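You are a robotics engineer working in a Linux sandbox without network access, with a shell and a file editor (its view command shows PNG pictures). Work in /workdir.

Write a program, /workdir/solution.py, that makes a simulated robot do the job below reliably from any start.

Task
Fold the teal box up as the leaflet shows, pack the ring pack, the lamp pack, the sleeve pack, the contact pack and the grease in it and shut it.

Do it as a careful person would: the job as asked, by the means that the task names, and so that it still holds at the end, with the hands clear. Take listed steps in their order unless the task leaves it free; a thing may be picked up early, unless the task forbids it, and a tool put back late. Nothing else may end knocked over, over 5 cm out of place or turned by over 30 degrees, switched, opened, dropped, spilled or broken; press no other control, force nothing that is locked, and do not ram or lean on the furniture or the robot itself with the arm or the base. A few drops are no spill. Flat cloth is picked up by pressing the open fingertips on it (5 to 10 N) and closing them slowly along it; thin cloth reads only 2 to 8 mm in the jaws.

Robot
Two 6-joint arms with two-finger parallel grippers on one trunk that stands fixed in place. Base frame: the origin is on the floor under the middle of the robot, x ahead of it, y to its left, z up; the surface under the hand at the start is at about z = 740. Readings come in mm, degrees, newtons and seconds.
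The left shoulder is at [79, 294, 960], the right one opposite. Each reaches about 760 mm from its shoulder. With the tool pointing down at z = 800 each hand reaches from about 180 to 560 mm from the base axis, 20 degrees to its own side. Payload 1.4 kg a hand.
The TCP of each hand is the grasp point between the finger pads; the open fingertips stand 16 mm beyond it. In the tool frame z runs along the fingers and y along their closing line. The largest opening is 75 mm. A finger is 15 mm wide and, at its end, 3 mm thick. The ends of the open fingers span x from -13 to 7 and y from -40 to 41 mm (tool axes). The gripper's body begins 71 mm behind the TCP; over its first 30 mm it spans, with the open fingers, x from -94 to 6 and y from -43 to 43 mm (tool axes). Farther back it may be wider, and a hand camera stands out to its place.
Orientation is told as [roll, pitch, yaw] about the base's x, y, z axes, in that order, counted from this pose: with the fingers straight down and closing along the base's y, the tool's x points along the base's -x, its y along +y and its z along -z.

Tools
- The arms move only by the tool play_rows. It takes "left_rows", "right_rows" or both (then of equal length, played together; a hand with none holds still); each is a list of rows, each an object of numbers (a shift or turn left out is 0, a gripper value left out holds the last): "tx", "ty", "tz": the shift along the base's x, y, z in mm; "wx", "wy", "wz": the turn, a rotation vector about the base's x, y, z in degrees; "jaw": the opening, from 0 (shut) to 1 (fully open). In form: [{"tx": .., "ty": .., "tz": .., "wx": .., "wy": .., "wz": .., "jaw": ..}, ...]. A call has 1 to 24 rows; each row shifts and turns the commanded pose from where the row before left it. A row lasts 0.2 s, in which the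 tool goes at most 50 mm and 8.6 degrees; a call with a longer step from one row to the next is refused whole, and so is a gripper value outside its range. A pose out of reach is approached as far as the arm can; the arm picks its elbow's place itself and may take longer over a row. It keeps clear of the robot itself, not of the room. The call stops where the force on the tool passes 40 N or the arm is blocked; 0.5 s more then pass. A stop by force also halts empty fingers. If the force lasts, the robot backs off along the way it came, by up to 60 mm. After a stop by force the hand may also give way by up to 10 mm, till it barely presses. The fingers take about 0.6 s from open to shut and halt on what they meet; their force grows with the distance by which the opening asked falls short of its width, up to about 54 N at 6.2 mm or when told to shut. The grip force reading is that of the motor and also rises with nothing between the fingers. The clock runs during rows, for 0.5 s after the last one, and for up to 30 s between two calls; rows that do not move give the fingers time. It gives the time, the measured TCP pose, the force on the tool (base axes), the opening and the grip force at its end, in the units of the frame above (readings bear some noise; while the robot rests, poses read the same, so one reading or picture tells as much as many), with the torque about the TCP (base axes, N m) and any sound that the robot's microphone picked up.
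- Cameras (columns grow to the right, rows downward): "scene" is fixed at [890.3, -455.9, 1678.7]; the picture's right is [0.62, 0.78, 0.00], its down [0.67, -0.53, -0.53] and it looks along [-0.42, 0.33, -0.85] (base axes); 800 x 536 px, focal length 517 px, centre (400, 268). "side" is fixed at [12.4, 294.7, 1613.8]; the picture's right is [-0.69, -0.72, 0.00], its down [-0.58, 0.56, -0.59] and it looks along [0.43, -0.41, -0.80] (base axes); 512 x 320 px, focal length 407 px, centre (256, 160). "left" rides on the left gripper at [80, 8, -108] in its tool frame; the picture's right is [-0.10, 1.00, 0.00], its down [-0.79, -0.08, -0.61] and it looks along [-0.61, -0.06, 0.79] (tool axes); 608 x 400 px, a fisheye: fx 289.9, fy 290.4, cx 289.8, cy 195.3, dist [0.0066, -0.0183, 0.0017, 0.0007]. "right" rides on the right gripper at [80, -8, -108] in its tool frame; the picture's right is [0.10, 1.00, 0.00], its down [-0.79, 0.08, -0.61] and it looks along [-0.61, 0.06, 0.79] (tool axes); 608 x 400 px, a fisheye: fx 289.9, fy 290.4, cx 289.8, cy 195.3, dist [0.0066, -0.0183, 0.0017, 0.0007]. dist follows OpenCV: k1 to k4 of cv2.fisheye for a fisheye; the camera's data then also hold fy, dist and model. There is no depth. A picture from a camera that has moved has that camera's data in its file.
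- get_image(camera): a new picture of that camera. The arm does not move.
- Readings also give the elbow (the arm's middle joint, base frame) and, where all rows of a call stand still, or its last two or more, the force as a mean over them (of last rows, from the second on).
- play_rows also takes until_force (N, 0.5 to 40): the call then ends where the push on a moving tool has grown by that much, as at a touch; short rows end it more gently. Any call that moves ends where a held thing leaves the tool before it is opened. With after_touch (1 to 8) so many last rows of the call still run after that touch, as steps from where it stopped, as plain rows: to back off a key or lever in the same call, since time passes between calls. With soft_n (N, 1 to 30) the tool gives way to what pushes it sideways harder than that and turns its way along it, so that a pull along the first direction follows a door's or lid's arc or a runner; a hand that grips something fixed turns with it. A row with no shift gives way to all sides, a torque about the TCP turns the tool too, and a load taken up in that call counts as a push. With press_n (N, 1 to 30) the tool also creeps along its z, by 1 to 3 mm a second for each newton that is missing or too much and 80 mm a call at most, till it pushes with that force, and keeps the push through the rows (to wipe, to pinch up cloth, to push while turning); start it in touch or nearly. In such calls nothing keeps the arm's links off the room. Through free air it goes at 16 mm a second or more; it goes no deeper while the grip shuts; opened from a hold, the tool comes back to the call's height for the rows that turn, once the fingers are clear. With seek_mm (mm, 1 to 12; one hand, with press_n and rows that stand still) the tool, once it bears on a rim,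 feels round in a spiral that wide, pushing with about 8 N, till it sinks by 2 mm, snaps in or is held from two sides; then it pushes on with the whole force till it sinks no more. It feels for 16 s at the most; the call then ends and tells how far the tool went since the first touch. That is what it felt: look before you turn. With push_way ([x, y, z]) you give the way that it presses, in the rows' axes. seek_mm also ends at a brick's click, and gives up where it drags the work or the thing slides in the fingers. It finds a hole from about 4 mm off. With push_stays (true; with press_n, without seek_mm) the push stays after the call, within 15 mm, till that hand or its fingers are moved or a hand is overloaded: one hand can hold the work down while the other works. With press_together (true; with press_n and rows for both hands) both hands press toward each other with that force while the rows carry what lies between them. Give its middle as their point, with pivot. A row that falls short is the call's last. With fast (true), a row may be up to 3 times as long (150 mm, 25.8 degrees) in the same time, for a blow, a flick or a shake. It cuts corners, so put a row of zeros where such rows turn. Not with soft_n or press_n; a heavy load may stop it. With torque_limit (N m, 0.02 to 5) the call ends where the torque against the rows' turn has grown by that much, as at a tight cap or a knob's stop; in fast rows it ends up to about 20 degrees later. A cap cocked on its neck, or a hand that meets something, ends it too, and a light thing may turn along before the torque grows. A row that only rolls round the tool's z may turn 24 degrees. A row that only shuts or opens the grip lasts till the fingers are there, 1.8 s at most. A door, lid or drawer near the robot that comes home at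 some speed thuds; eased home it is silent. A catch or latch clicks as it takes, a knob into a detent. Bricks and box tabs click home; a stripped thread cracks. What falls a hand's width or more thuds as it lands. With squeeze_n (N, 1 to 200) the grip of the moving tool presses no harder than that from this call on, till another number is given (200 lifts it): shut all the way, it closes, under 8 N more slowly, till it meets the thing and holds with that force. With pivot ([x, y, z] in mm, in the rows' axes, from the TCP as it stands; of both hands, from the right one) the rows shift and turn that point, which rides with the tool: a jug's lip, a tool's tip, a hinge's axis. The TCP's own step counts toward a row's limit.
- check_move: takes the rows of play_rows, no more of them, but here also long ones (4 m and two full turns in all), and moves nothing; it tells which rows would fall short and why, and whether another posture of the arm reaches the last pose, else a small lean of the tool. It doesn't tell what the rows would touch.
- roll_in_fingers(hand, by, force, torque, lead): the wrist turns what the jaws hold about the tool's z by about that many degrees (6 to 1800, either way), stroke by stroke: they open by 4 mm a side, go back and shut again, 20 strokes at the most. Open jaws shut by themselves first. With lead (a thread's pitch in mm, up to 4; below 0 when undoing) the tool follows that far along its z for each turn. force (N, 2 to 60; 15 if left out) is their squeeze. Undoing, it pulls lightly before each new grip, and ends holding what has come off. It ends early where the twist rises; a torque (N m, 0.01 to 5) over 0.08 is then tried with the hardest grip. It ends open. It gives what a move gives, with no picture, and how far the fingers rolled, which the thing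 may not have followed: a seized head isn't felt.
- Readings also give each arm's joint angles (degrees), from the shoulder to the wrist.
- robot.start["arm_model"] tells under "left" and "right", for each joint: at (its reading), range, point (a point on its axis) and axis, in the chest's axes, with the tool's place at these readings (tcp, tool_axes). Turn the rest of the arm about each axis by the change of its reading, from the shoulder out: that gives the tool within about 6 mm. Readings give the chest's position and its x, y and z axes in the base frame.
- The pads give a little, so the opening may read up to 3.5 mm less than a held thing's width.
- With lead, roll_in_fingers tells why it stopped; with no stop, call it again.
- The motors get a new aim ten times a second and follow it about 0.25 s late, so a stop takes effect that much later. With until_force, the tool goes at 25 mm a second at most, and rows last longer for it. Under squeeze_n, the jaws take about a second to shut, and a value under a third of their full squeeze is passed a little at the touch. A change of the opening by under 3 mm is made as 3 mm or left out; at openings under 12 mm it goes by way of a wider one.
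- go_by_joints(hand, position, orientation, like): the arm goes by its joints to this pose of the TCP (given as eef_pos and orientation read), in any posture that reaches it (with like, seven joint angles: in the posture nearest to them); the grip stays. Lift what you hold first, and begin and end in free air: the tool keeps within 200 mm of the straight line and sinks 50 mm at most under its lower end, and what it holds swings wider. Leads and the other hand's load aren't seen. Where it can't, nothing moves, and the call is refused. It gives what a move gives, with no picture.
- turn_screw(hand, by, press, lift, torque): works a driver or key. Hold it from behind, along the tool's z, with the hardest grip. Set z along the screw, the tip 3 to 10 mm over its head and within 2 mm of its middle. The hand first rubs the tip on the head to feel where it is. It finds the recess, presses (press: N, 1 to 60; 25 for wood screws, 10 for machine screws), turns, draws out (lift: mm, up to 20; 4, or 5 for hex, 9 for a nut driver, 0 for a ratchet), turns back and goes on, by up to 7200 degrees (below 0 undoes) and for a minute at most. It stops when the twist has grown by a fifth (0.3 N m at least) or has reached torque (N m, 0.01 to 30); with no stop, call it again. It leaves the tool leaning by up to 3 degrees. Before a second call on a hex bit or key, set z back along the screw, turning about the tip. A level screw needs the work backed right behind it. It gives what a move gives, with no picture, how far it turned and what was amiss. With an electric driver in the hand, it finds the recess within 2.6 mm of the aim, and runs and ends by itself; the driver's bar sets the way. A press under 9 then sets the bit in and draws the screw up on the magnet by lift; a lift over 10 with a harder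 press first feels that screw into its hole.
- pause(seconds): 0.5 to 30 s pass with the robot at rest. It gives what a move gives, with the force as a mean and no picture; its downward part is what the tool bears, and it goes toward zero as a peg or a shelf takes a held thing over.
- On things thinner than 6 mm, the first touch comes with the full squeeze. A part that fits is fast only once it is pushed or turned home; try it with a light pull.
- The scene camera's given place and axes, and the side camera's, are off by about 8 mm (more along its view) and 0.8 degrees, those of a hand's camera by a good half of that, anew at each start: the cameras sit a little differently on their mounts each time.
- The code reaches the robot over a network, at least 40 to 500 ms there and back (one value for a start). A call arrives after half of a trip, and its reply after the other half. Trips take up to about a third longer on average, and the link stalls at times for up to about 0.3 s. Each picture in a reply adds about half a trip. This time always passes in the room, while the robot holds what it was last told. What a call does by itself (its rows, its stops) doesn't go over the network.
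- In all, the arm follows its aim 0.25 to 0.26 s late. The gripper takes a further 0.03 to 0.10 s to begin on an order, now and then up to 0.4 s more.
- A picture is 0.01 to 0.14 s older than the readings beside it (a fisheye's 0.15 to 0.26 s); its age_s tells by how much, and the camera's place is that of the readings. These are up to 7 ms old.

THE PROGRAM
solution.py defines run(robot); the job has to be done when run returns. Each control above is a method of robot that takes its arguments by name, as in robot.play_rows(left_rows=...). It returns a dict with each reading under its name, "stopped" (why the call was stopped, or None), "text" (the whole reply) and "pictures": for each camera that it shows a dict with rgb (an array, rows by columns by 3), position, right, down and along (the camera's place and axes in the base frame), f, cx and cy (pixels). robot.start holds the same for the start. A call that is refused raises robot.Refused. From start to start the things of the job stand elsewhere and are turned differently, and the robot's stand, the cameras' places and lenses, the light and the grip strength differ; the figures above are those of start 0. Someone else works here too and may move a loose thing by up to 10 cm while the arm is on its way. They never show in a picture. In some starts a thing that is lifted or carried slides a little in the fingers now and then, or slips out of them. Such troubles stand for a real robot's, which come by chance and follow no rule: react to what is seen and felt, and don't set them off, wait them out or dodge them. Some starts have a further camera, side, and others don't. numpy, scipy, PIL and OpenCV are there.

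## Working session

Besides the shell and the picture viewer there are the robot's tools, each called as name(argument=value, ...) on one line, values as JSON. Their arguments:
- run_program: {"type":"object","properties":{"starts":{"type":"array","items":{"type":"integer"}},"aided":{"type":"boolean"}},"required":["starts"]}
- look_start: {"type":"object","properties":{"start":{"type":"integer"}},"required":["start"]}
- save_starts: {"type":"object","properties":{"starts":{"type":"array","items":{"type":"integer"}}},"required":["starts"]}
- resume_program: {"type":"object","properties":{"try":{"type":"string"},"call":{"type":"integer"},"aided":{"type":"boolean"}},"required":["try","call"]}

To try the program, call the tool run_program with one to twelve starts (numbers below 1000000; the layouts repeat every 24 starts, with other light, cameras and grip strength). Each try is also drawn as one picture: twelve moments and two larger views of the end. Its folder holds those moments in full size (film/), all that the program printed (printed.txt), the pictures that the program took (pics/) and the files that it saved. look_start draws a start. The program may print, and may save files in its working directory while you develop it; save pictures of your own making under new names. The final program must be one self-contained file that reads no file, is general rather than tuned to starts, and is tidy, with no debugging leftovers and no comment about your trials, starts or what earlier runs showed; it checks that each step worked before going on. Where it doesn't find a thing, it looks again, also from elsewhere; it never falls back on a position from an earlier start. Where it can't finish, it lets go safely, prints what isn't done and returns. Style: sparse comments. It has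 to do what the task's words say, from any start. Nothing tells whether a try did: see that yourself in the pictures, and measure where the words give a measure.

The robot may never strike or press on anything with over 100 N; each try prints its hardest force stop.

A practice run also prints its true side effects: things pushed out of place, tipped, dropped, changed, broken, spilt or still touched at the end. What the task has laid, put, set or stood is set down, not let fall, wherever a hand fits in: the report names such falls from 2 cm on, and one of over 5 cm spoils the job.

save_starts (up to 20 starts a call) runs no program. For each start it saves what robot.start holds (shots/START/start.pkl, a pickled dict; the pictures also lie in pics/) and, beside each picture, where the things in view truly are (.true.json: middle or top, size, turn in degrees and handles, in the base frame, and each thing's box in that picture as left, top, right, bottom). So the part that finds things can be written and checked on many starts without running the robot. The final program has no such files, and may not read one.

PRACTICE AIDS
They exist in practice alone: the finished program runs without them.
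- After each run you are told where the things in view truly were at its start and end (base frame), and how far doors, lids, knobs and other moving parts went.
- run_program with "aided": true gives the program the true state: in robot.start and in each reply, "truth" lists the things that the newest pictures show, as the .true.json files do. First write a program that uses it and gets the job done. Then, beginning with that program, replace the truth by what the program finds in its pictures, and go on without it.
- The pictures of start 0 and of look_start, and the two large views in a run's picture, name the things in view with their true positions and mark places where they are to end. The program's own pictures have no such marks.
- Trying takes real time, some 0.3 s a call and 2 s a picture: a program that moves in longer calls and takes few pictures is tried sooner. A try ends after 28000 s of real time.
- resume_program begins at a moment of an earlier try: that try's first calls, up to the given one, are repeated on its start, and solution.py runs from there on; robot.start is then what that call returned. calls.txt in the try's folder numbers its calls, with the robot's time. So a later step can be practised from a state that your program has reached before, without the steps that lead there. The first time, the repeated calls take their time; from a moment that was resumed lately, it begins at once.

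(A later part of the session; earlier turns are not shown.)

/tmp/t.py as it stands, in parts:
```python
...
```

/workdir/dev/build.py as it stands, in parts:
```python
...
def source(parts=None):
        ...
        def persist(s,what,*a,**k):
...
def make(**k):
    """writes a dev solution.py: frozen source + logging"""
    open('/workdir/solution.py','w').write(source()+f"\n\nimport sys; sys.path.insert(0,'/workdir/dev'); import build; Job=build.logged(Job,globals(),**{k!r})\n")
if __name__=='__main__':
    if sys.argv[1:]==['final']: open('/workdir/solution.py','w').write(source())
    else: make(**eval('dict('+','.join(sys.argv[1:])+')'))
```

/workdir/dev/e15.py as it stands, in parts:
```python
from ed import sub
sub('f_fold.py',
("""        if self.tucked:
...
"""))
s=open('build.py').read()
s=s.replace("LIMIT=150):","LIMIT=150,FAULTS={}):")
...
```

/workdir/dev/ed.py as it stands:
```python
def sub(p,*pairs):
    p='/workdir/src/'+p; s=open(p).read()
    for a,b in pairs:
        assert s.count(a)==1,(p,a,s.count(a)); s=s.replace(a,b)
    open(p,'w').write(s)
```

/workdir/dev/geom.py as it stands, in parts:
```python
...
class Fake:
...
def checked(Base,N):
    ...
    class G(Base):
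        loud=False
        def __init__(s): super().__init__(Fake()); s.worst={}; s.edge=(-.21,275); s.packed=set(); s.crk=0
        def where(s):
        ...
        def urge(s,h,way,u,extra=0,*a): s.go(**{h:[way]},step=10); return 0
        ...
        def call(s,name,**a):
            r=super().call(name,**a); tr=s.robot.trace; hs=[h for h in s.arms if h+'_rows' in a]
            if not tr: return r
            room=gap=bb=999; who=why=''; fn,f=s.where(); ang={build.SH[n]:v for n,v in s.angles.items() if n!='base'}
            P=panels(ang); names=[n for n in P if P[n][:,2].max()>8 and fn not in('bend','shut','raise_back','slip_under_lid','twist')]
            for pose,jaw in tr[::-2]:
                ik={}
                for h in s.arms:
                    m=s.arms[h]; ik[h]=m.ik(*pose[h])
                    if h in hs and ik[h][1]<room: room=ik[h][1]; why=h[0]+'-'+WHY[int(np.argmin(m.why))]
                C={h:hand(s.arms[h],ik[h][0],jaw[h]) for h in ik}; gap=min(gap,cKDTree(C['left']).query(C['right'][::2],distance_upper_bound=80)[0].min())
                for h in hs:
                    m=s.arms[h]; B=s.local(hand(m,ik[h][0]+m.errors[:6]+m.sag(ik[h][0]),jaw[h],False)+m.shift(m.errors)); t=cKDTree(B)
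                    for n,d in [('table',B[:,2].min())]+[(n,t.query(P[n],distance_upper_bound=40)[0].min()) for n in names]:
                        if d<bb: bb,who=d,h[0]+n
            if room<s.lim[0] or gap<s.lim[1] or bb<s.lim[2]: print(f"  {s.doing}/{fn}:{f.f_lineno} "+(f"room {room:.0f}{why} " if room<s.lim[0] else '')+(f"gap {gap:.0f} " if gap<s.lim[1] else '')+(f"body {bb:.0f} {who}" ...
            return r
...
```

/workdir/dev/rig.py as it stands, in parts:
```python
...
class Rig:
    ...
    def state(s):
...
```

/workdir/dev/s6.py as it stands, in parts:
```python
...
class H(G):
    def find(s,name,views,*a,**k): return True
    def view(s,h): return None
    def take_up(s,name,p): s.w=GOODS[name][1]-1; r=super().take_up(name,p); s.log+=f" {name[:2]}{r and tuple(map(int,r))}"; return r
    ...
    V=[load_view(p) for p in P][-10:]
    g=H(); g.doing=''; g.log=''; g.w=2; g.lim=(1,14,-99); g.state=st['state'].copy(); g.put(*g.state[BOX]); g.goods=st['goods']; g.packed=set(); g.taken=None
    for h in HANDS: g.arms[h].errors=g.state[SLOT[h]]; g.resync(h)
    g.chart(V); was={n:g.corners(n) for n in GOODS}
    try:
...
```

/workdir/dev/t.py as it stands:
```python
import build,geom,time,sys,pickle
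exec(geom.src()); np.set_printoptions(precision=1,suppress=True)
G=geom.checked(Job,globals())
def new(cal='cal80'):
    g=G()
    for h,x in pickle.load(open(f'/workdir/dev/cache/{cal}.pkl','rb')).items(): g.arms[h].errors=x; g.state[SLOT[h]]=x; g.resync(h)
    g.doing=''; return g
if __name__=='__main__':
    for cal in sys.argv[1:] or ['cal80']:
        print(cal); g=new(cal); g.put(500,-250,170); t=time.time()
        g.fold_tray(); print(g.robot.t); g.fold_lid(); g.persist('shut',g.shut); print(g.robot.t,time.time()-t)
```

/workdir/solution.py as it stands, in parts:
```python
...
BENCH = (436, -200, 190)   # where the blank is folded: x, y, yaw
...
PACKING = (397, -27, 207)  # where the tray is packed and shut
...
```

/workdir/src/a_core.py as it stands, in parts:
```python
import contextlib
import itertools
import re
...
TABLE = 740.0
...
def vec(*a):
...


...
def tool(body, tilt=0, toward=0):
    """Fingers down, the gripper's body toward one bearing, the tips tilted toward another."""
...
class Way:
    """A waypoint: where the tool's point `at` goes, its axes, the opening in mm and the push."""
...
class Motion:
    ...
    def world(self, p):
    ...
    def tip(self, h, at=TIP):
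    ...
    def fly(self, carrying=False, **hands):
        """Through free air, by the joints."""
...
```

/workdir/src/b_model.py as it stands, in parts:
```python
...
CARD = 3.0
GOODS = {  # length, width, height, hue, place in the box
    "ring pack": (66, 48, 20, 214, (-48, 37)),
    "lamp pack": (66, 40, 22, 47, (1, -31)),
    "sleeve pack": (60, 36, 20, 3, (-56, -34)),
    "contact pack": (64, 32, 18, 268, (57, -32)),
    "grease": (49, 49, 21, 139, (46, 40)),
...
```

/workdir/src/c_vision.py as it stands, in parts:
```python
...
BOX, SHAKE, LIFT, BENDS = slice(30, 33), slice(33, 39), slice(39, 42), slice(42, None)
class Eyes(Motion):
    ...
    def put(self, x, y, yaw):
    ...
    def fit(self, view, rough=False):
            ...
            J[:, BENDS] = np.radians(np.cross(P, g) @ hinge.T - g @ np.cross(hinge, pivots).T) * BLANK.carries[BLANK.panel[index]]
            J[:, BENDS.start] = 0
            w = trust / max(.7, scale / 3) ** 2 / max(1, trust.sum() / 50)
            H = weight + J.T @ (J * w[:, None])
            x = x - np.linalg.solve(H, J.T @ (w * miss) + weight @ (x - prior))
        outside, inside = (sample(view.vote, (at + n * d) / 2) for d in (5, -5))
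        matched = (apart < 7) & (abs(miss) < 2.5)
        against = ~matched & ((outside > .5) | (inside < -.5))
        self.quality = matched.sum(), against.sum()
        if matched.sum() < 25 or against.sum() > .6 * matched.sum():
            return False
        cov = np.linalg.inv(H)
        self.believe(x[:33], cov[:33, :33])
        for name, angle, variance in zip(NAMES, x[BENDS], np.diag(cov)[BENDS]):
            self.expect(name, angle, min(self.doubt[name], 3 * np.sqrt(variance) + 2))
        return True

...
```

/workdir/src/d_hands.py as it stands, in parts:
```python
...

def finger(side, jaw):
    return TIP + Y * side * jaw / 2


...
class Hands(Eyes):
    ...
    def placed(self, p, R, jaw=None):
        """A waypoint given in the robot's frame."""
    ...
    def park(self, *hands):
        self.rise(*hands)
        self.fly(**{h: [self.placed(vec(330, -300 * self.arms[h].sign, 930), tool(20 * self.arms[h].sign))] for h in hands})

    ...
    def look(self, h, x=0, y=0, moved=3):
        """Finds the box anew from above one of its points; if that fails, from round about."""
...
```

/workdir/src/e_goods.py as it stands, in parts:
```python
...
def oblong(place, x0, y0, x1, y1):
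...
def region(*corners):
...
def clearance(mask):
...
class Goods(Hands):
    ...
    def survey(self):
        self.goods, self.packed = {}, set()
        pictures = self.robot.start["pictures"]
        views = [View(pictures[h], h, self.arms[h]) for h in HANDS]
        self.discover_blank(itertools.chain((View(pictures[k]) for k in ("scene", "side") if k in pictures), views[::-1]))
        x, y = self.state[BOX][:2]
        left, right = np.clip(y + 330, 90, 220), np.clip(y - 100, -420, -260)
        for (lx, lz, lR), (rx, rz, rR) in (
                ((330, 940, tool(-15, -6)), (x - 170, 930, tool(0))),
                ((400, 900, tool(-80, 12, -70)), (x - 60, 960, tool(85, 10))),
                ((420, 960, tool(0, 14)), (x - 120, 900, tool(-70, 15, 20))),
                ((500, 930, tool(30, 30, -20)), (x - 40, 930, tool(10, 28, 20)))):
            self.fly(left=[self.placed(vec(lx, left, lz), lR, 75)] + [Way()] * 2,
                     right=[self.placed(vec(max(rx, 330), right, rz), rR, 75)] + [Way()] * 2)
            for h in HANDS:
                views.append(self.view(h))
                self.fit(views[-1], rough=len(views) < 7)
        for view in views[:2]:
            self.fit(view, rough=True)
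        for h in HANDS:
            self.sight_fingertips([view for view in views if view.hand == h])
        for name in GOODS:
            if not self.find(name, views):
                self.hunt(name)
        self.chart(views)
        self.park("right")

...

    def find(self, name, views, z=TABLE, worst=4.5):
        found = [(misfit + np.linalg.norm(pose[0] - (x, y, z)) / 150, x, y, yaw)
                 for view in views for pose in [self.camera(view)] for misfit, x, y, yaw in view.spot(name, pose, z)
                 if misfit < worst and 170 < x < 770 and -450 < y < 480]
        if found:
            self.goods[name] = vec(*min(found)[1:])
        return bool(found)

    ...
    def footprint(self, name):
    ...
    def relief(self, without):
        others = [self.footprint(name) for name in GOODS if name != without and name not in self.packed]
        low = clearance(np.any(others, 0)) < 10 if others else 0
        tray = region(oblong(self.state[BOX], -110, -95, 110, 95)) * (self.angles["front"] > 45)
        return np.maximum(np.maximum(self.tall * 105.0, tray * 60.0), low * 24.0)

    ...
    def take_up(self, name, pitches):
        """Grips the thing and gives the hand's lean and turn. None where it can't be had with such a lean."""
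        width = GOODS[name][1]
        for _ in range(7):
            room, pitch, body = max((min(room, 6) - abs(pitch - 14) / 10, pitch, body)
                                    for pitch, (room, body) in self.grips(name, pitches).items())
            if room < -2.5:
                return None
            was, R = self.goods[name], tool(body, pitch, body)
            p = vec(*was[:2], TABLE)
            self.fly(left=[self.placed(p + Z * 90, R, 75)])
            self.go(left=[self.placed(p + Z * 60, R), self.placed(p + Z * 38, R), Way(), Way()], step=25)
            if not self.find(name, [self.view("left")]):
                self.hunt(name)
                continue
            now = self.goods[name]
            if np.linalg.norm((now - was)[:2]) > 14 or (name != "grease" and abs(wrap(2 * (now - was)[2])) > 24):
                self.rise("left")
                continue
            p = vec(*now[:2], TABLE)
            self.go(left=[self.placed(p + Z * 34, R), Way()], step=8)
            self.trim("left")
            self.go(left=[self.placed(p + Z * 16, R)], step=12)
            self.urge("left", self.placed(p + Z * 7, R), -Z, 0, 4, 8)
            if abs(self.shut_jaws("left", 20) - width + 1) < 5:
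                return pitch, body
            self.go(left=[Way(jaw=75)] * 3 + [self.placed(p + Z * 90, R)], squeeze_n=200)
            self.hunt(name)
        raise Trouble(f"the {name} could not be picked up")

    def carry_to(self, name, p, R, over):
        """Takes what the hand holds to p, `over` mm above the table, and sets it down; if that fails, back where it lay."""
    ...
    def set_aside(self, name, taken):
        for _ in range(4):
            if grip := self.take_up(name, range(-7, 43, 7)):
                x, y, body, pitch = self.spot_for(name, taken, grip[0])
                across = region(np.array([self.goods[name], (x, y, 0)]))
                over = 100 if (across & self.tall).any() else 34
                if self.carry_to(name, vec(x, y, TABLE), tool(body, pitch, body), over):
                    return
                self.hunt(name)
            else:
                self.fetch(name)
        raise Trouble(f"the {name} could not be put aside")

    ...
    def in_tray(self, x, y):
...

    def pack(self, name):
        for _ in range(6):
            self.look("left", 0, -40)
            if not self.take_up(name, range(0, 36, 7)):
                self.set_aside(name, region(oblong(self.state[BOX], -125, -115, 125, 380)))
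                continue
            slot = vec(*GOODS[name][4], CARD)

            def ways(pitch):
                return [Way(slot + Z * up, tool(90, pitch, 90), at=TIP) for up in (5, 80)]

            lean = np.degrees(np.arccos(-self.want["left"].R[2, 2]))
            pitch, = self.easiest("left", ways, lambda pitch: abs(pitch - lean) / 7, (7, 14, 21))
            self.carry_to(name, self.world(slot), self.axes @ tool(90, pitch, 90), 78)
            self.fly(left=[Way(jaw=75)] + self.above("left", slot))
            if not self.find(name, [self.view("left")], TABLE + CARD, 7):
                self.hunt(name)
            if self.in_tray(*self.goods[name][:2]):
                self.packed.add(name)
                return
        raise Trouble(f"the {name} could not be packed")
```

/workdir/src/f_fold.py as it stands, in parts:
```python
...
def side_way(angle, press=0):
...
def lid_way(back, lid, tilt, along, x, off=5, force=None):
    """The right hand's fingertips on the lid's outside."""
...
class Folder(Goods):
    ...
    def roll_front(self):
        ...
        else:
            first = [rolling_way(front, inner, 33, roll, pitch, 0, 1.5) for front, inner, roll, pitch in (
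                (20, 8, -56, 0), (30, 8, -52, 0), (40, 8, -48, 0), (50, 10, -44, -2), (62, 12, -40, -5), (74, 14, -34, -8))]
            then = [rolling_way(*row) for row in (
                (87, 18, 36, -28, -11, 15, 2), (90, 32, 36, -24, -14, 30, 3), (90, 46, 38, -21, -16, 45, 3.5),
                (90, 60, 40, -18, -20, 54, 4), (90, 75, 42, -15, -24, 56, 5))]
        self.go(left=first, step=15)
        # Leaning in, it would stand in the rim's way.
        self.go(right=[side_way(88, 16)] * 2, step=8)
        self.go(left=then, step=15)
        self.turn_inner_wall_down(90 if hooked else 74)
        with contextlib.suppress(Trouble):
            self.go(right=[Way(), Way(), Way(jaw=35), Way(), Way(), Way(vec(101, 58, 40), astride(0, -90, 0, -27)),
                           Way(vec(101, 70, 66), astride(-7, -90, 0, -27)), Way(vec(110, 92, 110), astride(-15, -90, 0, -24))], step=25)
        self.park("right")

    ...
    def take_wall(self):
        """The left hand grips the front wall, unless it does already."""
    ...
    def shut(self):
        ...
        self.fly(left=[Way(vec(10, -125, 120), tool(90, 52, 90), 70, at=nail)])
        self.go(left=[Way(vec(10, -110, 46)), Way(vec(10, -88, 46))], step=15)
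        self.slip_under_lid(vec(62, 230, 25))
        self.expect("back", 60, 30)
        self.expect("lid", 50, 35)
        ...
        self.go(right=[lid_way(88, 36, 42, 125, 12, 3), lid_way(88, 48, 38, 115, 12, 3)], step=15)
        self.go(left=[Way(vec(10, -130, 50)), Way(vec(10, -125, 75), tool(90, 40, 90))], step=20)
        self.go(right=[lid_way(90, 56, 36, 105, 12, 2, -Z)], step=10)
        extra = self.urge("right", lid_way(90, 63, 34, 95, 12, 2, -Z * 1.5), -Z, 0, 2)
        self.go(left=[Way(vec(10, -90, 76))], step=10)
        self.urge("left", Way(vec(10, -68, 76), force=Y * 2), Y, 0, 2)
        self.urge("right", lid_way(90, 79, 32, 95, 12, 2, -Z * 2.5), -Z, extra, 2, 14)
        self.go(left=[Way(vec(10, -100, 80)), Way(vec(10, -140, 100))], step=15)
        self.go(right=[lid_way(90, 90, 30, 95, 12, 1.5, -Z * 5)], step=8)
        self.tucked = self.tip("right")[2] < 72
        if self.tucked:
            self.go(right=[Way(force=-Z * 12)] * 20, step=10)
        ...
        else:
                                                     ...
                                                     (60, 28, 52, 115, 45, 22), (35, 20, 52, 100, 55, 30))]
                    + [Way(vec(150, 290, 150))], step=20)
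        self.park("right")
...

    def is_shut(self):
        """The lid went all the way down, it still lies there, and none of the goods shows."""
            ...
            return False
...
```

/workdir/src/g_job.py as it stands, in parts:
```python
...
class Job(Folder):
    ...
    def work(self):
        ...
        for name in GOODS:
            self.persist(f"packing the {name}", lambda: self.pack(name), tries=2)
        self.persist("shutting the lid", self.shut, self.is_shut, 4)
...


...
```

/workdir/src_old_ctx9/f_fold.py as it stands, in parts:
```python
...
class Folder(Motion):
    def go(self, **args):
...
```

```bash
cd /workdir/dev && cat > x.py <<'EOF'
from ed import sub
sub('f_fold.py',
 ('side_way(88, 16)','side_way(90, 16)'),
 ('''        self.go(left=[Way(vec(10, -130, 50)), Way(vec(10, -125, 75), tool(90, 40, 90))], step=20)
        self.go(right=[lid_way(90, 56, 36, 105, 12, 2, -Z)], step=10)
        extra = self.urge("right", lid_way(90, 63, 34, 95, 12, 2, -Z * 1.5), -Z, 0, 2)
        self.go(left=[Way(vec(10, -90, 76))], step=10)
        self.urge("left", Way(vec(10, -68, 76), force=Y * 2), Y, 0, 2)
        self.urge("right", lid_way(90, 79, 32, 95, 12, 2, -Z * 2.5), -Z, extra, 2, 14)
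        self.go(left=[Way(vec(10, -100, 80)), Way(vec(10, -140, 100))], step=15)
        self.go(right=[lid_way(90, 90, 30, 95, 12, 1.5, -Z * 5)], step=8)
        self.tucked = self.tip("right")[2] < 72
''','''        self.go(left=[Way(vec(10, -130, 50)), Way(vec(10, -125, 75), tool(90, 40, 90))], step=20)
        self.tucked = self.tuck(63) or self.tuck(63, True) or self.tuck(59, True)
'''),
 ('''    def is_shut(self):''','''    def tuck(self, lid, from_above=False):
        """With the lid at that angle, the left hand turns the flap in. A flap left outside keeps the lid from going down."""
        self.go(right=[lid_way(90, 56, 36, 105, 12, 2, -Z)], step=10)
        if from_above:
            self.go(left=[Way(vec(10, -135, 142))], step=20)
        extra = self.urge("right", lid_way(90, lid, 34, 95, 12, 2, -Z * 1.5), -Z, 0, 2)
        self.go(left=[Way(vec(10, -100, 130)), Way(vec(10, -96, 96))] * from_above + [Way(vec(10, -90, 76))], step=10)
        self.urge("left", Way(vec(10, -68, 76), force=Y * 2), Y, 0, 2)
        self.urge("right", lid_way(90, 79, 32, 95, 12, 2, -Z * 2.5), -Z, extra, 2, 14)
        self.go(left=[Way(vec(10, -100, 80)), Way(vec(10, -140, 100))], step=15)
        self.go(right=[lid_way(90, 90, 30, 95, 12, 1.5, -Z * 5)], step=8)
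        return self.tip("right")[2] < 59

    def is_shut(self):'''))
sub('d_hands.py',
 ('''        self.fly(**{h: [self.placed(vec(330, -300 * self.arms[h].sign, 930), tool(20 * self.arms[h].sign))] for h in hands})''',
  '''        self.fly(**{h: [self.placed(*PARKED[h])] for h in hands})'''),
 ('''

def finger(side, jaw):''','''PARKED = {"left": (vec(330, 300, 930), tool(-20)), "right": (vec(300, -420, 930), tool(0))}


def finger(side, jaw):'''))
sub('e_goods.py',
 ('self.goods, self.packed = {}, set()','self.goods = {}'),
 ('''        others = [self.footprint(name) for name in GOODS if name != without and name not in self.packed]
        low = clearance(np.any(others, 0)) < 10 if others else 0
        tray = region(oblong(self.state[BOX], -110, -95, 110, 95)) * (self.angles["front"] > 45)
''','''        low = clearance(np.any([self.footprint(name) for name in GOODS if name != without], 0)) < 10
        tray = region(oblong(self.state[BOX], -110, -95, 110, 95)) * (self.angles["front"] > 45)
        if self.packed(without):
            tray &= ~region(oblong(self.state[BOX], -94, -74, 94, 80))
'''),
 ('''    def find(self, name, views, z=TABLE, worst=4.5):''','''    def find(self, name, views, z=TABLE, worst=4.5):'''),
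 ('''            was, R = self.goods[name], tool(body, pitch, body)
            p = vec(*was[:2], TABLE)
            self.fly(left=[self.placed(p + Z * 90, R, 75)])
            self.go(left=[self.placed(p + Z * 60, R), self.placed(p + Z * 38, R), Way(), Way()], step=25)
            if not self.find(name, [self.view("left")]):
''','''            was, R = self.goods[name], tool(body, pitch, body)
            floor, hover, jaw, worst = (TABLE + CARD, 62, width + 14, 7) if self.packed(name) else (TABLE, 38, 75, 4.5)
            p = vec(*was[:2], floor)
            self.fly(left=[self.placed(p + Z * 90, R, 75)])
            self.go(left=[self.placed(p + Z * (hover + 22), R), self.placed(p + Z * hover, R), Way(), Way()], step=25)
            if not self.find(name, [self.view("left")], floor, worst):
'''),
 ('''            p = vec(*now[:2], TABLE)
            self.go(left=[self.placed(p + Z * 34, R), Way()], step=8)
''','''            p = vec(*now[:2], floor)
            self.go(left=[self.placed(p + Z * (hover - 4), R, jaw), self.placed(p + Z * 34, R), Way()], step=8)
'''),
 ('''[Way(jaw=75)] * 3 + [self.placed(p + Z * 90, R)]''','''[Way(jaw=jaw)] * 3 + [self.placed(p + Z * 90, R)]'''),
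 ('''over = 100 if (across & self.tall).any() else 34''','''over = 100 if clearance(self.tall)[across].min() < 75 else 34'''),
 ('''    def pack(self, name):
        for _ in range(6):
            self.look("left", 0, -40)
            if not self.take_up(name, range(0, 36, 7)):
''','''    def packed(self, name):
        return self.angles["front"] > 45 and self.in_tray(*self.goods[name][:2])

    def pack(self, name):
        """What has slipped from the fingers and fallen into the tray is taken up again and set in its place."""
        for _ in range(6):
            self.look("left", 0, -40)
            if not self.take_up(name, range(0, 36, 7)):
                if self.packed(name):
                    return
'''),
 ('''            self.carry_to(name, self.world(slot), self.axes @ tool(90, pitch, 90), 78)
''','''            set_down = self.carry_to(name, self.world(slot), self.axes @ tool(90, pitch, 90), 78)
'''),
 ('''            if self.in_tray(*self.goods[name][:2]):
                self.packed.add(name)
                return
''','''            if set_down and self.packed(name):
                return
'''))
sub('g_job.py',('lambda: self.pack(name), tries=2)','lambda: self.pack(name), lambda: self.packed(name))'))
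EOF
python3 x.py; sed -i 's/; s.packed=set()//' geom.py; sed -i 's/ g.packed=set();//' s6.py; grep -n "packed" *.py | head; timeout 550 python3 t.py cal80
```

```text
x.py:40: ('self.goods, self.packed = {}, set()','self.goods = {}'),
x.py:41: ('''        others = [self.footprint(name) for name in GOODS if name != without and name not in self.packed]
x.py:46:        if self.packed(without):
x.py:56:            floor, hover, jaw, worst = (TABLE + CARD, 62, width + 14, 7) if self.packed(name) else (TABLE, 38, 75, 4.5)
x.py:73:''','''    def packed(self, name):
x.py:81:                if self.packed(name):
x.py:88:                self.packed.add(name)
x.py:90:''','''            if set_down and self.packed(name):
x.py:93:sub('g_job.py',('lambda: self.pack(name), tries=2)','lambda: self.pack(name), lambda: self.packed(name))'))
cal80
  raising the near side/bring:1133 body 6 ltable
  raising the far side/crack:1167 body 1 rtable
  folding the far front ear/hold:721 body 3 rRBe
  rolling the front wall over/rise:729 body 2 rRBe
  rolling the front wall over/turn_inner_wall_down:1311 body 5 lI
  rolling the front wall over/turn_inner_wall_down:1321 body 1 lI
  rolling the front wall over/turn_inner_wall_down:1322 body 2 lI
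  rolling the front wall over/slide:1379 body 2 lI
  rolling the front wall over/press_tabs:1326 body 2 lI
  rolling the front wall over/press_tabs:1327 body 1 lI
  rolling the front wall over/press_tabs:1330 body 1 lI
  rolling the front wall over/press_tabs:1330 body -19 ltable
  rolling the front wall over/press_tabs:1330 body -34 ltable
  rolling the front wall over/press_tabs:1330 body -34 ltable
  rolling the front wall over/press_tabs:1331 body -34 ltable
  rolling the front wall over/press_tabs:1332 room 2l-j4 body -4 ltable
303.2000000000001
  creasing the back ears/sweep:1251 body 3 rRw
  creasing the back ears/sweep:1253 body 4 rRw
  creasing the wings/hold:721 body 1 lR
  creasing the wings/rise:729 body 1 lRFe
  shut/tuck:1505 body 0 rLid
  shut/tuck:1508 body 1 rLid
  shut/tuck:1511 body 1 rLid
  shut/tuck:1513 body 1 rLid
561.4000000000002 4.77822208404541
```

```bash
cd /workdir/dev && sed -i "s/fn not in('bend','shut',/fn not in('bend','shut','tuck',/" geom.py && cat > p_.py <<'EOF'
from t import *
for cal in ('cal80','cal104'):
    g=new(cal); g.put(*PACKING); g.angles.update(front=90); g.lim=(5,25,6); print(cal)
    T=g.tuck
    g.tuck=lambda *a:(T(*a),False)[1]
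    g.persist('shut',g.shut)
    g.put(*BENCH); g.park('right'); g.holding.clear(); g.doing='wall'; g.take_wall()
EOF
python3 p_.py; timeout 500 python3 s6.py 077_start1 077_start18 077_start0 2>&1 | cut -c1-250
```

```text
cal80
  shut/shut:1495 room 0r-wall 
  wall/take_wall:1362 body 1 lI
  wall/take_wall:1363 body 1 lI
cal104
  shut/shut:1495 room 0r-wall 
  wall/take_wall:1362 body 1 lI
  wall/take_wall:1363 body 1 lI
  /take_up:945 gap 2 
  /take_up:946 gap 2 
  /take_up:955 gap 5 
  /carry_to:970 gap 3 
  /take_up:945 gap 0 
  /take_up:946 gap 0 
  /take_up:955 gap 2 
  /take_up:957 gap 1 
  /take_up:958 gap 2 
  /take_up:959 gap 2 
  /carry_to:970 gap 1 
  /carry_to:971 gap 1 
_start1  ri(21, 74)->(325, 200, -20, 14) gr(14, 60)->(250, 85, -83, 14) la(14, -159)->(320, 365, 14, 14) co(42, -61)->(405, 220, -13, 35) sl(28, -54)->(635, 125, 18, 42)
    ri(14, -20) la(14, 27) sl(35, 5) co(35, -13) gr(14, -80)
  /take_up:945 room 0l-cam 
start18  la(14, 6)->(510, 120, -21, 14) gr(14, -80)->(285, 115, -74, 14) sl(14, 45)->(520, 200, -12, 14)
    ri(14, -67) la(14, -21) sl(14, -12) co(35, 28) gr(14, 60)
_start0  gr(14, 60)->(490, 170, -16, 14) co(14, -143)->(265, 105, -78, 14)
    ri(14, -43) la(28, 40) sl(14, -34) co(14, -78) gr(14, 80)
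```

```bash
cd /workdir/dev && sed -i 's/\[Way(vec(150, 290, 150))\]/[Way(vec(150, 270, 150))]/' ../src/f_fold.py && sed -i "s/    g.chart(V); was=/    g.park('right'); g.chart(V); was=/" s6.py && timeout 570 python3 s6.py "077_start1" "077_start[2349]*" 2>&1 | cut -c1-250
```

```text
_start1  ri(21, 74)->(325, 200, -20, 14) gr(14, 60)->(250, 85, -83, 14) la(14, -159)->(320, 365, 14, 14) co(42, -61)->(405, 220, -13, 35) sl(28, -54)->(635, 125, 18, 42)
    ri(14, -20) la(14, 27) sl(35, 5) co(35, -13) gr(14, -80)
start20  sl(14, 75)->(435, 185, -17, 14) la(14, -110)->(505, 120, -22, 14) gr(14, 40)->(530, 195, -12, 14)
    riNone riNone ri(35, -65)->(605, 145, -15, 28) ri(28, -15) la(14, -22) sl(14, -17) co(14, 31) gr(14, 20)
start22  sl(14, 19)->(325, 245, -11, 14)
    ri(14, 53) la(14, -63) sl(14, -11) co(21, -43) gr(14, 60)
start23  co(14, 37)->(360, 170, -23, 14) la(14, -78)->(390, 230, -11, 14)
    ri(21, -43) la(14, -11) sl(14, -57) co(14, -23) gr(14, -80)
_start3  gr(14, 60)->(455, 200, -14, 14) ri(14, -32)->(545, 235, -7, 14)
    ri(14, -7) la(35, -30) sl(14, 19) co(14, 20) gr(14, 80)
_start4  co(14, -41)->(530, 125, -20, 14) sl(14, 59)->(385, 255, -7, 14)
    ri(14, -5) la(14, 24) sl(14, -7) co(14, -20) gr(21, 20)
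_start9  sl(7, 0)->(275, 110, -76, 7)
    ri(14, 33) la(14, 82) sl(14, -76) co(14, -93) gr(14, 100)
```

```bash
cd /workdir/dev && cat > x.py <<'EOF'
from ed import sub
sub('c_vision.py',('        self.quality = matched.sum(), against.sum()\n',''))
sub('a_core.py',('import contextlib\n','"""Folds the teal mailer box, packs the five goods in it and shuts it. Lengths in mm, angles in degrees, forces in N."""\nimport contextlib\n'))
s=open('build.py').read()
s=s.replace("""write(source()+f"\\n\\nimport sys""","""write(source().replace("        if matched.sum() < 25","        self.quality = matched.sum(), against.sum()\\n        if matched.sum() < 25")+f"\\n\\nimport sys""")
open('build.py','w').write(s)
EOF
python3 x.py; grep -n "quality" build.py | cut -c1-160; cd ..; python3 dev/build.py final; python3 -m pyflakes solution.py 2>&1 | head; python3 -c "import solution"; wc solution.py; awk 'length>130' solution.py | wc -l
```

```text
60:            pre=pickle.dumps((s.state,s.cov,s.angles,s.doubt)); s.quality=(0,0)
63:            o=f"  fit {view.hand} {'ok' if ok else 'BAD'} {s.quality[0]}/{s.quality[1]}"
105:    open('/workdir/solution.py','w').write(source().replace("        if matched.sum() < 25","        self.quality = matched.sum(), against.sum()\n        if
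python3.13: No module named pyflakes
 1603 10297 79514 solution.py
12
```

run_program(starts=[241,242,245,248,250,252,253,254,255,258,259,262])

```text
start 241: the program ran to its end; ended at 1032 s after 555 calls; force stops 0; side effects: none; picture: runs/078_start241/film.png
truly, at the start (base frame, mm): teal box middle [492.0, -326.0, 741.0], turned -158.0 degrees; ring pack middle [490.0, 82.0, 750.0], turned -93.0 degrees; teal box inside top [493.0, -327.0, 743.0], turned -158.0 degrees; lamp pack middle [319.0, -60.0, 751.0], turned 20.0 degrees; sleeve pack middle [294.0, -198.0, 750.0], turned 125.0 degrees; contact pack middle [575.0, -65.0, 749.0], turned 103.0 degrees; grease middle [383.0, 18.0, 750.0], turned 76.0 degrees; blue patch plug middle [351.0, 425.0, 746.0], turned -78.0 degrees; teal box right front ear middle [331.0, -271.0, 741.0], turned to -0.0 degrees (shut 90.0, open 0.0); blue patch lead middle [255.0, 347.0, 743.0]; purple patch plug middle [341.0, 470.0, 746.0], turned -78.0 degrees; blue patch plug middle [374.0, 314.0, 746.0], turned -78.0 degrees; teal box right side middle [374.0, -375.0, 741.0], turned to 0.0 degrees (shut 90.0, open 0.0); teal box front wall middle [449.0, -221.0, 741.0], turned to -0.0 degrees (shut 90.0, open 0.0); teal box wall top middle [438.0, -194.0, 741.0], turned to -0.0 degrees (shut 90.0, open 0.0); teal box inner wall middle [426.0, -166.0, 741.0], turned to -0.0 degrees (shut 90.0, open 0.0)
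truly, at the end (base frame, mm): teal box middle [406.0, -19.0, 741.0], turned -151.0 degrees; ring pack middle [467.0, -29.0, 753.0], turned -62.0 degrees; teal box inside top [406.0, -20.0, 743.0], turned -151.0 degrees; lamp pack middle [389.0, 4.0, 754.0], turned 117.0 degrees; sleeve pack middle [398.0, 219.0, 750.0], turned 167.0 degrees; contact pack middle [569.0, 77.0, 749.0], turned 156.0 degrees; grease middle [253.0, 88.0, 751.0], turned -69.0 degrees; blue patch plug middle [374.0, 314.0, 746.0], turned -78.0 degrees; green patch plug middle [382.0, 268.0, 745.0], turned -78.0 degrees; blue patch lead middle [255.0, 347.0, 743.0]; green patch lead middle [287.0, 190.0, 743.0]; blue patch plug middle [351.0, 425.0, 746.0], turned -78.0 degrees; teal box right lid wing middle [407.0, -216.0, 849.0], turned to 99.6 degrees (shut 90.0, open 0.0); green patch plug middle [405.0, 156.0, 745.0], turned -78.0 degrees; purple patch plug middle [341.0, 470.0, 746.0], turned -78.0 degrees; teal box wall top middle [366.0, 55.0, 795.0], turned to 85.5 degrees (shut 90.0, open 0.0)
truly, parts that move: teal box right front ear turns from 90 (shut) to 0 (open) degrees: -0 at the start, -29 to 140.9 on the way, 89.6 at the end; teal box right side turns from 90 (shut) to 0 (open) degrees: 0 at the start, 0 to 148.6 on the way, 89.1 at the end; teal box front wall turns from 90 (shut) to 0 (open) degrees: -0 at the start, -0.1 to 90.5 on the way, 89.5 at the end; teal box wall top turns from 90 (shut) to 0 (open) degrees: -0 at the start, -0.1 to 96.5 on the way, 85.5 at the end; teal box inner wall turns from 90 (shut) to 0 (open) degrees: -0 at the start, -0 to 109.9 on the way, 93.7 at the end; teal box right back ear turns from 90 (shut) to 0 (open) degrees: 0 at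 the start, -28.3 to 172 on the way, 94.3 at the end; teal box back wall turns from 90 (shut) to 0 (open) degrees: -0 at the start, -3.6 to 39.5 on the way, 39.5 at the end; teal box right lid wing turns from 90 (shut) to 0 (open) degrees: 0 at the start, 0 to 172 on the way, 99.6 at the end
packing the sleeve pack: the sleeve pack could not be picked up
packing the sleeve pack: the sleeve pack could not be picked up
packing the sleeve pack: the sleeve pack could not be picked up
Not done: packing the sleeve pack (it failed every time), and all that comes after it.

start 242: the program ran to its end; ended at 828 s after 375 calls; force stops 0; side effects: none; picture: runs/078_start242/film.png
truly, at the start (base frame, mm): teal box middle [539.0, -172.0, 741.0], turned 171.0 degrees; ring pack middle [562.0, 236.0, 750.0], turned 49.0 degrees; teal box inside top [539.0, -174.0, 743.0], turned 171.0 degrees; lamp pack middle [428.0, 111.0, 751.0], turned -44.0 degrees; sleeve pack middle [427.0, 240.0, 750.0], turned -106.0 degrees; contact pack middle [286.0, 232.0, 749.0], turned 74.0 degrees; grease middle [324.0, 144.0, 750.0], turned -110.0 degrees; teal box right front ear middle [431.0, -40.0, 741.0], turned to -0.0 degrees (shut 90.0, open 0.0); teal box right side middle [413.0, -151.0, 741.0], turned to 0.0 degrees (shut 90.0, open 0.0); green patch plug middle [405.0, 369.0, 745.0], turned -78.0 degrees; teal box right back ear middle [395.0, -263.0, 741.0], turned to 0.0 degrees (shut 90.0, open 0.0); green patch lead middle [287.0, 403.0, 743.0]; teal box front wall middle [557.0, -60.0, 741.0], turned to -0.0 degrees (shut 90.0, open 0.0); teal box wall top middle [562.0, -31.0, 741.0], turned to -0.0 degrees (shut 90.0, open 0.0); teal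 box inner wall middle [567.0, -2.0, 741.0], turned to -0.0 degrees (shut 90.0, open 0.0); green patch plug middle [382.0, 480.0, 745.0], turned -78.0 degrees
truly, at the end (base frame, mm): teal box middle [414.0, -28.0, 741.0], turned -149.0 degrees; ring pack middle [478.0, -36.0, 753.0], turned -58.0 degrees; teal box inside top [415.0, -30.0, 743.0], turned -149.0 degrees; lamp pack middle [399.0, -6.0, 754.0], turned -57.0 degrees; sleeve pack middle [443.0, 31.0, 753.0], turned 123.0 degrees; contact pack middle [346.0, -28.0, 752.0], turned -58.0 degrees; grease middle [396.0, -84.0, 754.0], turned 132.0 degrees; green patch plug middle [405.0, 369.0, 745.0], turned -78.0 degrees; green patch lead middle [287.0, 403.0, 743.0]; green patch plug middle [382.0, 480.0, 745.0], turned -78.0 degrees; teal box left front ear middle [432.0, 80.0, 768.0], turned to 89.6 degrees (shut 90.0, open 0.0); teal box wall top middle [371.0, 43.0, 795.0], turned to 81.4 degrees (shut 90.0, open 0.0); blue patch plug middle [374.0, 526.0, 746.0], turned -78.0 degrees; teal box front wall middle [369.0, 46.0, 768.0], turned to 89.5 degrees (shut 90.0, open 0.0); teal box inner wall middle [373.0, 40.0, 769.0], turned to 97.8 degrees (shut 90.0, open 0.0); teal box lid flap middle [375.0, 36.0, 769.0], turned to 86.7 degrees (shut 90.0, open 0.0)
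truly, parts that move: teal box right front ear turns from 90 (shut) to 0 (open) degrees: -0 at the start, -27.8 to 141.7 on the way, 89.6 at the end; teal box right side turns from 90 (shut) to 0 (open) degrees: 0 at the start, 0 to 147.8 on the way, 89.7 at the end; teal box right back ear turns from 90 (shut) to 0 (open) degrees: 0 at the start, -26.6 to 172 on the way, 94.5 at the end; teal box front wall turns from 90 (shut) to 0 (open) degrees: -0 at the start, -0.4 to 90.6 on the way, 89.5 at the end; teal box wall top turns from 90 (shut) to 0 (open) degrees: -0 at the start, -0.2 to 96.8 on the way, 81.4 at the end; teal box inner wall turns from 90 (shut) to 0 (open) degrees: -0 at the start, -0 to 109.8 on the way, 97.8 at the end; teal box right lid wing turns from 90 (shut) to 0 (open) degrees: 0 at the start, 0 to 172 on the way, 97.5 at the end; teal box back wall turns from 90 (shut) to 0 (open) degrees: -0 at the start, -6 to 89.8 on the way, 89.7 at the end

start 245: the program ran to its end; ended at 742 s after 418 calls; force stops 0; side effects: none; picture: runs/078_start245/film.png
truly, at the start (base frame, mm): teal box middle [546.0, -212.0, 741.0], turned 166.0 degrees; ring pack middle [459.0, 217.0, 750.0], turned -58.0 degrees; teal box inside top [545.0, -214.0, 743.0], turned 166.0 degrees; lamp pack middle [565.0, 241.0, 751.0], turned -107.0 degrees; sleeve pack middle [346.0, 141.0, 750.0], turned -54.0 degrees; contact pack middle [511.0, 88.0, 749.0], turned 32.0 degrees; grease middle [326.0, 63.0, 750.0], turned 128.0 degrees; blue patch plug middle [351.0, 567.0, 746.0], turned -78.0 degrees; purple patch plug middle [341.0, 611.0, 746.0], turned -78.0 degrees; blue patch lead middle [255.0, 489.0, 743.0]; blue patch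 plug middle [374.0, 455.0, 746.0], turned -78.0 degrees; teal box right side middle [421.0, -182.0, 741.0], turned to 0.0 degrees (shut 90.0, open 0.0); green patch plug middle [382.0, 410.0, 745.0], turned -78.0 degrees; teal box right front ear middle [448.0, -72.0, 741.0], turned to -0.0 degrees (shut 90.0, open 0.0); teal box right back ear middle [395.0, -291.0, 741.0], turned to 0.0 degrees (shut 90.0, open 0.0); green patch lead middle [287.0, 332.0, 743.0]
truly, at the end (base frame, mm): teal box middle [414.0, -28.0, 741.0], turned -148.0 degrees; ring pack middle [474.0, -34.0, 753.0], turned -58.0 degrees; teal box inside top [414.0, -30.0, 743.0], turned -148.0 degrees; lamp pack middle [399.0, -6.0, 754.0], turned 122.0 degrees; sleeve pack middle [444.0, 32.0, 753.0], turned -57.0 degrees; contact pack middle [350.0, -35.0, 752.0], turned -57.0 degrees; grease middle [397.0, -84.0, 754.0], turned -127.0 degrees; green patch lead middle [287.0, 332.0, 743.0]; green patch plug middle [405.0, 298.0, 745.0], turned -78.0 degrees; green patch plug middle [382.0, 410.0, 745.0], turned -78.0 degrees; blue patch plug middle [374.0, 455.0, 746.0], turned -78.0 degrees; blue patch lead middle [255.0, 489.0, 743.0]; teal box left front ear middle [431.0, 81.0, 768.0], turned to 89.6 degrees (shut 90.0, open 0.0); teal box wall top middle [370.0, 43.0, 795.0], turned to 81.3 degrees (shut 90.0, open 0.0); teal box front wall middle [368.0, 46.0, 768.0], turned to 89.5 degrees (shut 90.0, open 0.0); teal box inner wall middle [372.0, 40.0, 769.0], turned to 97.8 degrees (shut 90.0, open 0.0)
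truly, parts that move: teal box right side turns from 90 (shut) to 0 (open) degrees: 0 at the start, -0.1 to 145.3 on the way, 89.7 at the end; teal box right front ear turns from 90 (shut) to 0 (open) degrees: -0 at the start, -21.5 to 139.6 on the way, 89.6 at the end; teal box right back ear turns from 90 (shut) to 0 (open) degrees: 0 at the start, -20.1 to 172 on the way, 95.6 at the end; teal box right lid wing turns from 90 (shut) to 0 (open) degrees: 0 at the start, 0 to 172 on the way, 99 at the end; teal box back wall turns from 90 (shut) to 0 (open) degrees: -0 at the start, -3.1 to 38.2 on the way, 38.1 at the end; teal box lid turns from 90 (shut) to 0 (open) degrees: 0 at the start, -2.6 to 92.2 on the way, 92.2 at the end; teal box lid flap turns from 90 (shut) to 0 (open) degrees: 0 at the start, 0 to 133.6 on the way, 87.5 at the end; teal box left back ear turns from 90 (shut) to 0 (open) degrees: 0 at the start, -3.5 to 172 on the way, 93.2 at the end

start 248: the program ran to its end; ended at 690 s after 374 calls; force stops 0; side effects: none; picture: runs/078_start248/film.png
truly, at the start (base frame, mm): teal box middle [505.0, 21.0, 741.0], turned 161.0 degrees; ring pack middle [612.0, 309.0, 750.0], turned -54.0 degrees; teal box inside top [505.0, 19.0, 743.0], turned 161.0 degrees; lamp pack middle [536.0, 373.0, 751.0], turned -38.0 degrees; sleeve pack middle [393.0, 244.0, 750.0], turned -137.0 degrees; contact pack middle [462.0, 310.0, 749.0], turned 155.0 degrees; grease middle [301.0, 219.0, 750.0], turned -89.0 degrees; teal box right back ear middle [347.0, -43.0, 741.0], turned to 0.0 degrees (shut 90.0, open 0.0); green patch plug middle [405.0, 439.0, 745.0], turned -78.0 degrees; green patch lead middle [287.0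, 473.0, 743.0]; teal box right side middle [384.0, 63.0, 741.0], turned to 0.0 degrees (shut 90.0, open 0.0); teal box right lid wing middle [320.0, -152.0, 741.0], turned to 0.0 degrees (shut 90.0, open 0.0); green patch plug middle [382.0, 551.0, 745.0], turned -78.0 degrees; blue patch plug middle [374.0, 596.0, 746.0], turned -78.0 degrees; teal box back wall middle [468.0, -86.0, 741.0], turned to -0.0 degrees (shut 90.0, open 0.0); teal box right front ear middle [422.0, 169.0, 741.0], turned to -0.0 degrees (shut 90.0, open 0.0)
truly, at the end (base frame, mm): teal box middle [404.0, -30.0, 741.0], turned -151.0 degrees; ring pack middle [470.0, -37.0, 753.0], turned -64.0 degrees; teal box inside top [404.0, -32.0, 743.0], turned -151.0 degrees; lamp pack middle [387.0, -4.0, 754.0], turned -61.0 degrees; green patch plug middle [405.0, 439.0, 745.0], turned -78.0 degrees; green patch lead middle [287.0, 473.0, 743.0]; teal box left front ear middle [427.0, 78.0, 768.0], turned to 89.6 degrees (shut 90.0, open 0.0); teal box wall top middle [363.0, 43.0, 795.0], turned to 86.4 degrees (shut 90.0, open 0.0); teal box front wall middle [362.0, 46.0, 768.0], turned to 89.5 degrees (shut 90.0, open 0.0); teal box inner wall middle [365.0, 39.0, 769.0], turned to 92.8 degrees (shut 90.0, open 0.0); teal box lid flap middle [367.0, 36.0, 768.0], turned to 86.0 degrees (shut 90.0, open 0.0); green patch plug middle [382.0, 551.0, 745.0], turned -78.0 degrees; teal box right back ear middle [380.0, -138.0, 768.0], turned to 90.8 degrees (shut 90.0, open 0.0); teal box left side middle [493.0, 19.0, 768.0], turned to 89.6 degrees (shut 90.0, open 0.0); teal box left lid wing middle [488.0, 11.0, 772.0], turned to 98.7 degrees (shut 90.0, open 0.0); teal box lid middle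 [407.0, -36.0, 792.0], turned to 93.8 degrees (shut 90.0, open 0.0)
truly, parts that move: teal box right back ear turns from 90 (shut) to 0 (open) degrees: 0 at the start, -23.3 to 172 on the way, 90.8 at the end; teal box right side turns from 90 (shut) to 0 (open) degrees: 0 at the start, -0.1 to 146.7 on the way, 89.6 at the end; teal box right lid wing turns from 90 (shut) to 0 (open) degrees: 0 at the start, 0 to 172 on the way, 100.5 at the end; teal box back wall turns from 90 (shut) to 0 (open) degrees: -0 at the start, -2.6 to 88.9 on the way, 88.9 at the end; teal box right front ear turns from 90 (shut) to 0 (open) degrees: -0 at the start, -24.6 to 136.8 on the way, 89.6 at the end; teal box lid flap turns from 90 (shut) to 0 (open) degrees: 0 at the start, 0 to 133.5 on the way, 86 at the end; teal box lid turns from 90 (shut) to 0 (open) degrees: 0 at the start, -3.2 to 93.8 on the way, 93.8 at the end; teal box left lid wing turns from 90 (shut) to 0 (open) degrees: 0 at the start, 0 to 172 on the way, 98.7 at the end

start 250: the program ran to its end; ended at 802 s after 422 calls; force stops 0; side effects: none; picture: runs/078_start250/film.png
truly, at the start (base frame, mm): teal box middle [486.0, -191.0, 741.0], turned -171.0 degrees; ring pack middle [522.0, 179.0, 750.0], turned -63.0 degrees; teal box inside top [487.0, -193.0, 743.0], turned -171.0 degrees; lamp pack middle [417.0, 151.0, 751.0], turned 20.0 degrees; sleeve pack middle [271.0, -4.0, 750.0], turned 23.0 degrees; contact pack middle [343.0, 77.0, 749.0], turned -116.0 degrees; grease middle [240.0, 95.0, 750.0], turned -71.0 degrees; teal box right front ear middle [343.0, -99.0, 741.0], turned to -0.0 degrees (shut 90.0, open 0.0); teal box right side middle [360.0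, -210.0, 741.0], turned to 0.0 degrees (shut 90.0, open 0.0); teal box inner wall middle [461.0, -20.0, 741.0], turned to -0.0 degrees (shut 90.0, open 0.0); green patch plug middle [369.0, 333.0, 745.0], turned -78.0 degrees; teal box wall top middle [465.0, -49.0, 741.0], turned to -0.0 degrees (shut 90.0, open 0.0); teal box front wall middle [469.0, -79.0, 741.0], turned to -0.0 degrees (shut 90.0, open 0.0); green patch lead middle [252.0, 367.0, 743.0]; teal box right back ear middle [376.0, -321.0, 741.0], turned to 0.0 degrees (shut 90.0, open 0.0); green patch plug middle [346.0, 445.0, 745.0], turned -78.0 degrees
truly, at the end (base frame, mm): teal box middle [413.0, -30.0, 741.0], turned -151.0 degrees; ring pack middle [473.0, -39.0, 753.0], turned -60.0 degrees; lamp pack middle [393.0, -4.0, 754.0], turned -60.0 degrees; sleeve pack middle [443.0, 26.0, 753.0], turned 120.0 degrees; contact pack middle [344.0, -31.0, 752.0], turned 121.0 degrees; green patch plug middle [369.0, 333.0, 745.0], turned -78.0 degrees; green patch lead middle [252.0, 367.0, 743.0]; green patch plug middle [346.0, 445.0, 745.0], turned -78.0 degrees; blue patch plug middle [339.0, 490.0, 746.0], turned -78.0 degrees; teal box wall top middle [372.0, 43.0, 795.0], turned to 85.5 degrees (shut 90.0, open 0.0); teal box left front ear middle [435.0, 78.0, 768.0], turned to 89.6 degrees (shut 90.0, open 0.0); teal box front wall middle [370.0, 46.0, 768.0], turned to 89.5 degrees (shut 90.0, open 0.0); teal box inner wall middle [373.0, 40.0, 769.0], turned to 93.7 degrees (shut 90.0, open 0.0); teal box lid flap middle [376.0, 36.0, 771.0], turned to 87.4 degrees (shut 90.0, open 0.0); blue patch lead middle [220.0, 524.0, 743.0]; teal box right back ear middle [390.0, -137.0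, 768.0], turned to 92.5 degrees (shut 90.0, open 0.0)
truly, parts that move: teal box right front ear turns from 90 (shut) to 0 (open) degrees: -0 at the start, -25.1 to 142.6 on the way, 89.6 at the end; teal box right side turns from 90 (shut) to 0 (open) degrees: 0 at the start, 0 to 146.7 on the way, 89.7 at the end; teal box inner wall turns from 90 (shut) to 0 (open) degrees: -0 at the start, -0 to 110.1 on the way, 93.7 at the end; teal box wall top turns from 90 (shut) to 0 (open) degrees: -0 at the start, -0.2 to 97.3 on the way, 85.5 at the end; teal box front wall turns from 90 (shut) to 0 (open) degrees: -0 at the start, -0.3 to 90.6 on the way, 89.5 at the end; teal box right back ear turns from 90 (shut) to 0 (open) degrees: 0 at the start, -23.6 to 172 on the way, 92.5 at the end; teal box right lid wing turns from 90 (shut) to 0 (open) degrees: 0 at the start, 0 to 172 on the way, 99.8 at the end; teal box back wall turns from 90 (shut) to 0 (open) degrees: -0 at the start, -2.5 to 90.3 on the way, 90.2 at the end
packing the grease: a pose was out of reach

start 252: the program ran to its end; ended at 827 s after 413 calls; force stops 0; side effects: none; picture: runs/078_start252/film.png
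truly, at the start (base frame, mm): teal box middle [509.0, -169.0, 741.0], turned -177.0 degrees; ring pack middle [564.0, 109.0, 750.0], turned -139.0 degrees; teal box inside top [509.0, -171.0, 743.0], turned -177.0 degrees; lamp pack middle [689.0, 244.0, 751.0], turned 37.0 degrees; sleeve pack middle [465.0, 229.0, 750.0], turned 2.0 degrees; contact pack middle [306.0, 65.0, 749.0], turned 174.0 degrees; grease middle [407.0, 95.0, 750.0], turned -74.0 degrees; teal box right front ear middle [376.0, -62.0, 741.0], turned to -0.0 degrees (shut 90.0, open 0.0); teal box right side middle [381.0, -174.0, 741.0], turned to 0.0 degrees (shut 90.0, open 0.0); teal box right back ear middle [386.0, -287.0, 741.0], turned to 0.0 degrees (shut 90.0, open 0.0); green patch plug middle [405.0, 369.0, 745.0], turned -78.0 degrees; teal box front wall middle [504.0, -56.0, 741.0], turned to -0.0 degrees (shut 90.0, open 0.0); teal box wall top middle [503.0, -26.0, 741.0], turned to -0.0 degrees (shut 90.0, open 0.0); teal box inner wall middle [502.0, 3.0, 741.0], turned to -0.0 degrees (shut 90.0, open 0.0); green patch lead middle [287.0, 403.0, 743.0]; teal box back wall middle [514.0, -282.0, 741.0], turned to -0.0 degrees (shut 90.0, open 0.0)
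truly, at the end (base frame, mm): teal box middle [412.0, -33.0, 741.0], turned -149.0 degrees; teal box inside top [413.0, -35.0, 743.0], turned -149.0 degrees; lamp pack middle [403.0, -15.0, 754.0], turned -58.0 degrees; sleeve pack middle [445.0, 26.0, 753.0], turned -58.0 degrees; green patch plug middle [405.0, 369.0, 745.0], turned -78.0 degrees; green patch lead middle [287.0, 403.0, 743.0]; green patch plug middle [382.0, 480.0, 745.0], turned -78.0 degrees; teal box wall top middle [369.0, 38.0, 795.0], turned to 82.5 degrees (shut 90.0, open 0.0); teal box left front ear middle [432.0, 75.0, 768.0], turned to 89.6 degrees (shut 90.0, open 0.0); teal box front wall middle [368.0, 41.0, 768.0], turned to 89.5 degrees (shut 90.0, open 0.0); teal box inner wall middle [371.0, 35.0, 769.0], turned to 96.7 degrees (shut 90.0, open 0.0); teal box lid flap middle [374.0, 31.0, 771.0], turned to 87.4 degrees (shut 90.0, open 0.0); teal box right back ear middle [392.0, -141.0, 768.0], turned to 92.6 degrees (shut 90.0, open 0.0); teal box right front ear middle [307.0, 1.0, 768.0], turned to 89.6 degrees (shut 90.0, open 0.0); teal box left side middle [499.0, 19.0, 768.0], turned to 89.7 degrees (shut 90.0, open 0.0); teal box left lid wing middle [495.0, 11.0, 774.0], turned to 98.7 degrees (shut 90.0, open 0.0)
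truly, parts that move: teal box right front ear turns from 90 (shut) to 0 (open) degrees: -0 at the start, -28.4 to 137.5 on the way, 89.6 at the end; teal box right side turns from 90 (shut) to 0 (open) degrees: 0 at the start, -0.2 to 148.3 on the way, 89.7 at the end; teal box right back ear turns from 90 (shut) to 0 (open) degrees: 0 at the start, -27.9 to 172 on the way, 92.6 at the end; teal box front wall turns from 90 (shut) to 0 (open) degrees: -0 at the start, -0.3 to 90.5 on the way, 89.5 at the end; teal box wall top turns from 90 (shut) to 0 (open) degrees: -0 at the start, -0.2 to 97.6 on the way, 82.5 at the end; teal box inner wall turns from 90 (shut) to 0 (open) degrees: -0 at the start, -0 to 110.1 on the way, 96.7 at the end; teal box back wall turns from 90 (shut) to 0 (open) degrees: -0 at the start, -3.1 to 87.6 on the way, 87.6 at the end; teal box right lid wing turns from 90 (shut) to 0 (open) degrees: 0 at the start, 0 to 172 on the way, 98.6 at the end

start 253: the program ran to its end; ended at 751 s after 404 calls; force stops 0; side effects: none; picture: runs/078_start253/film.png
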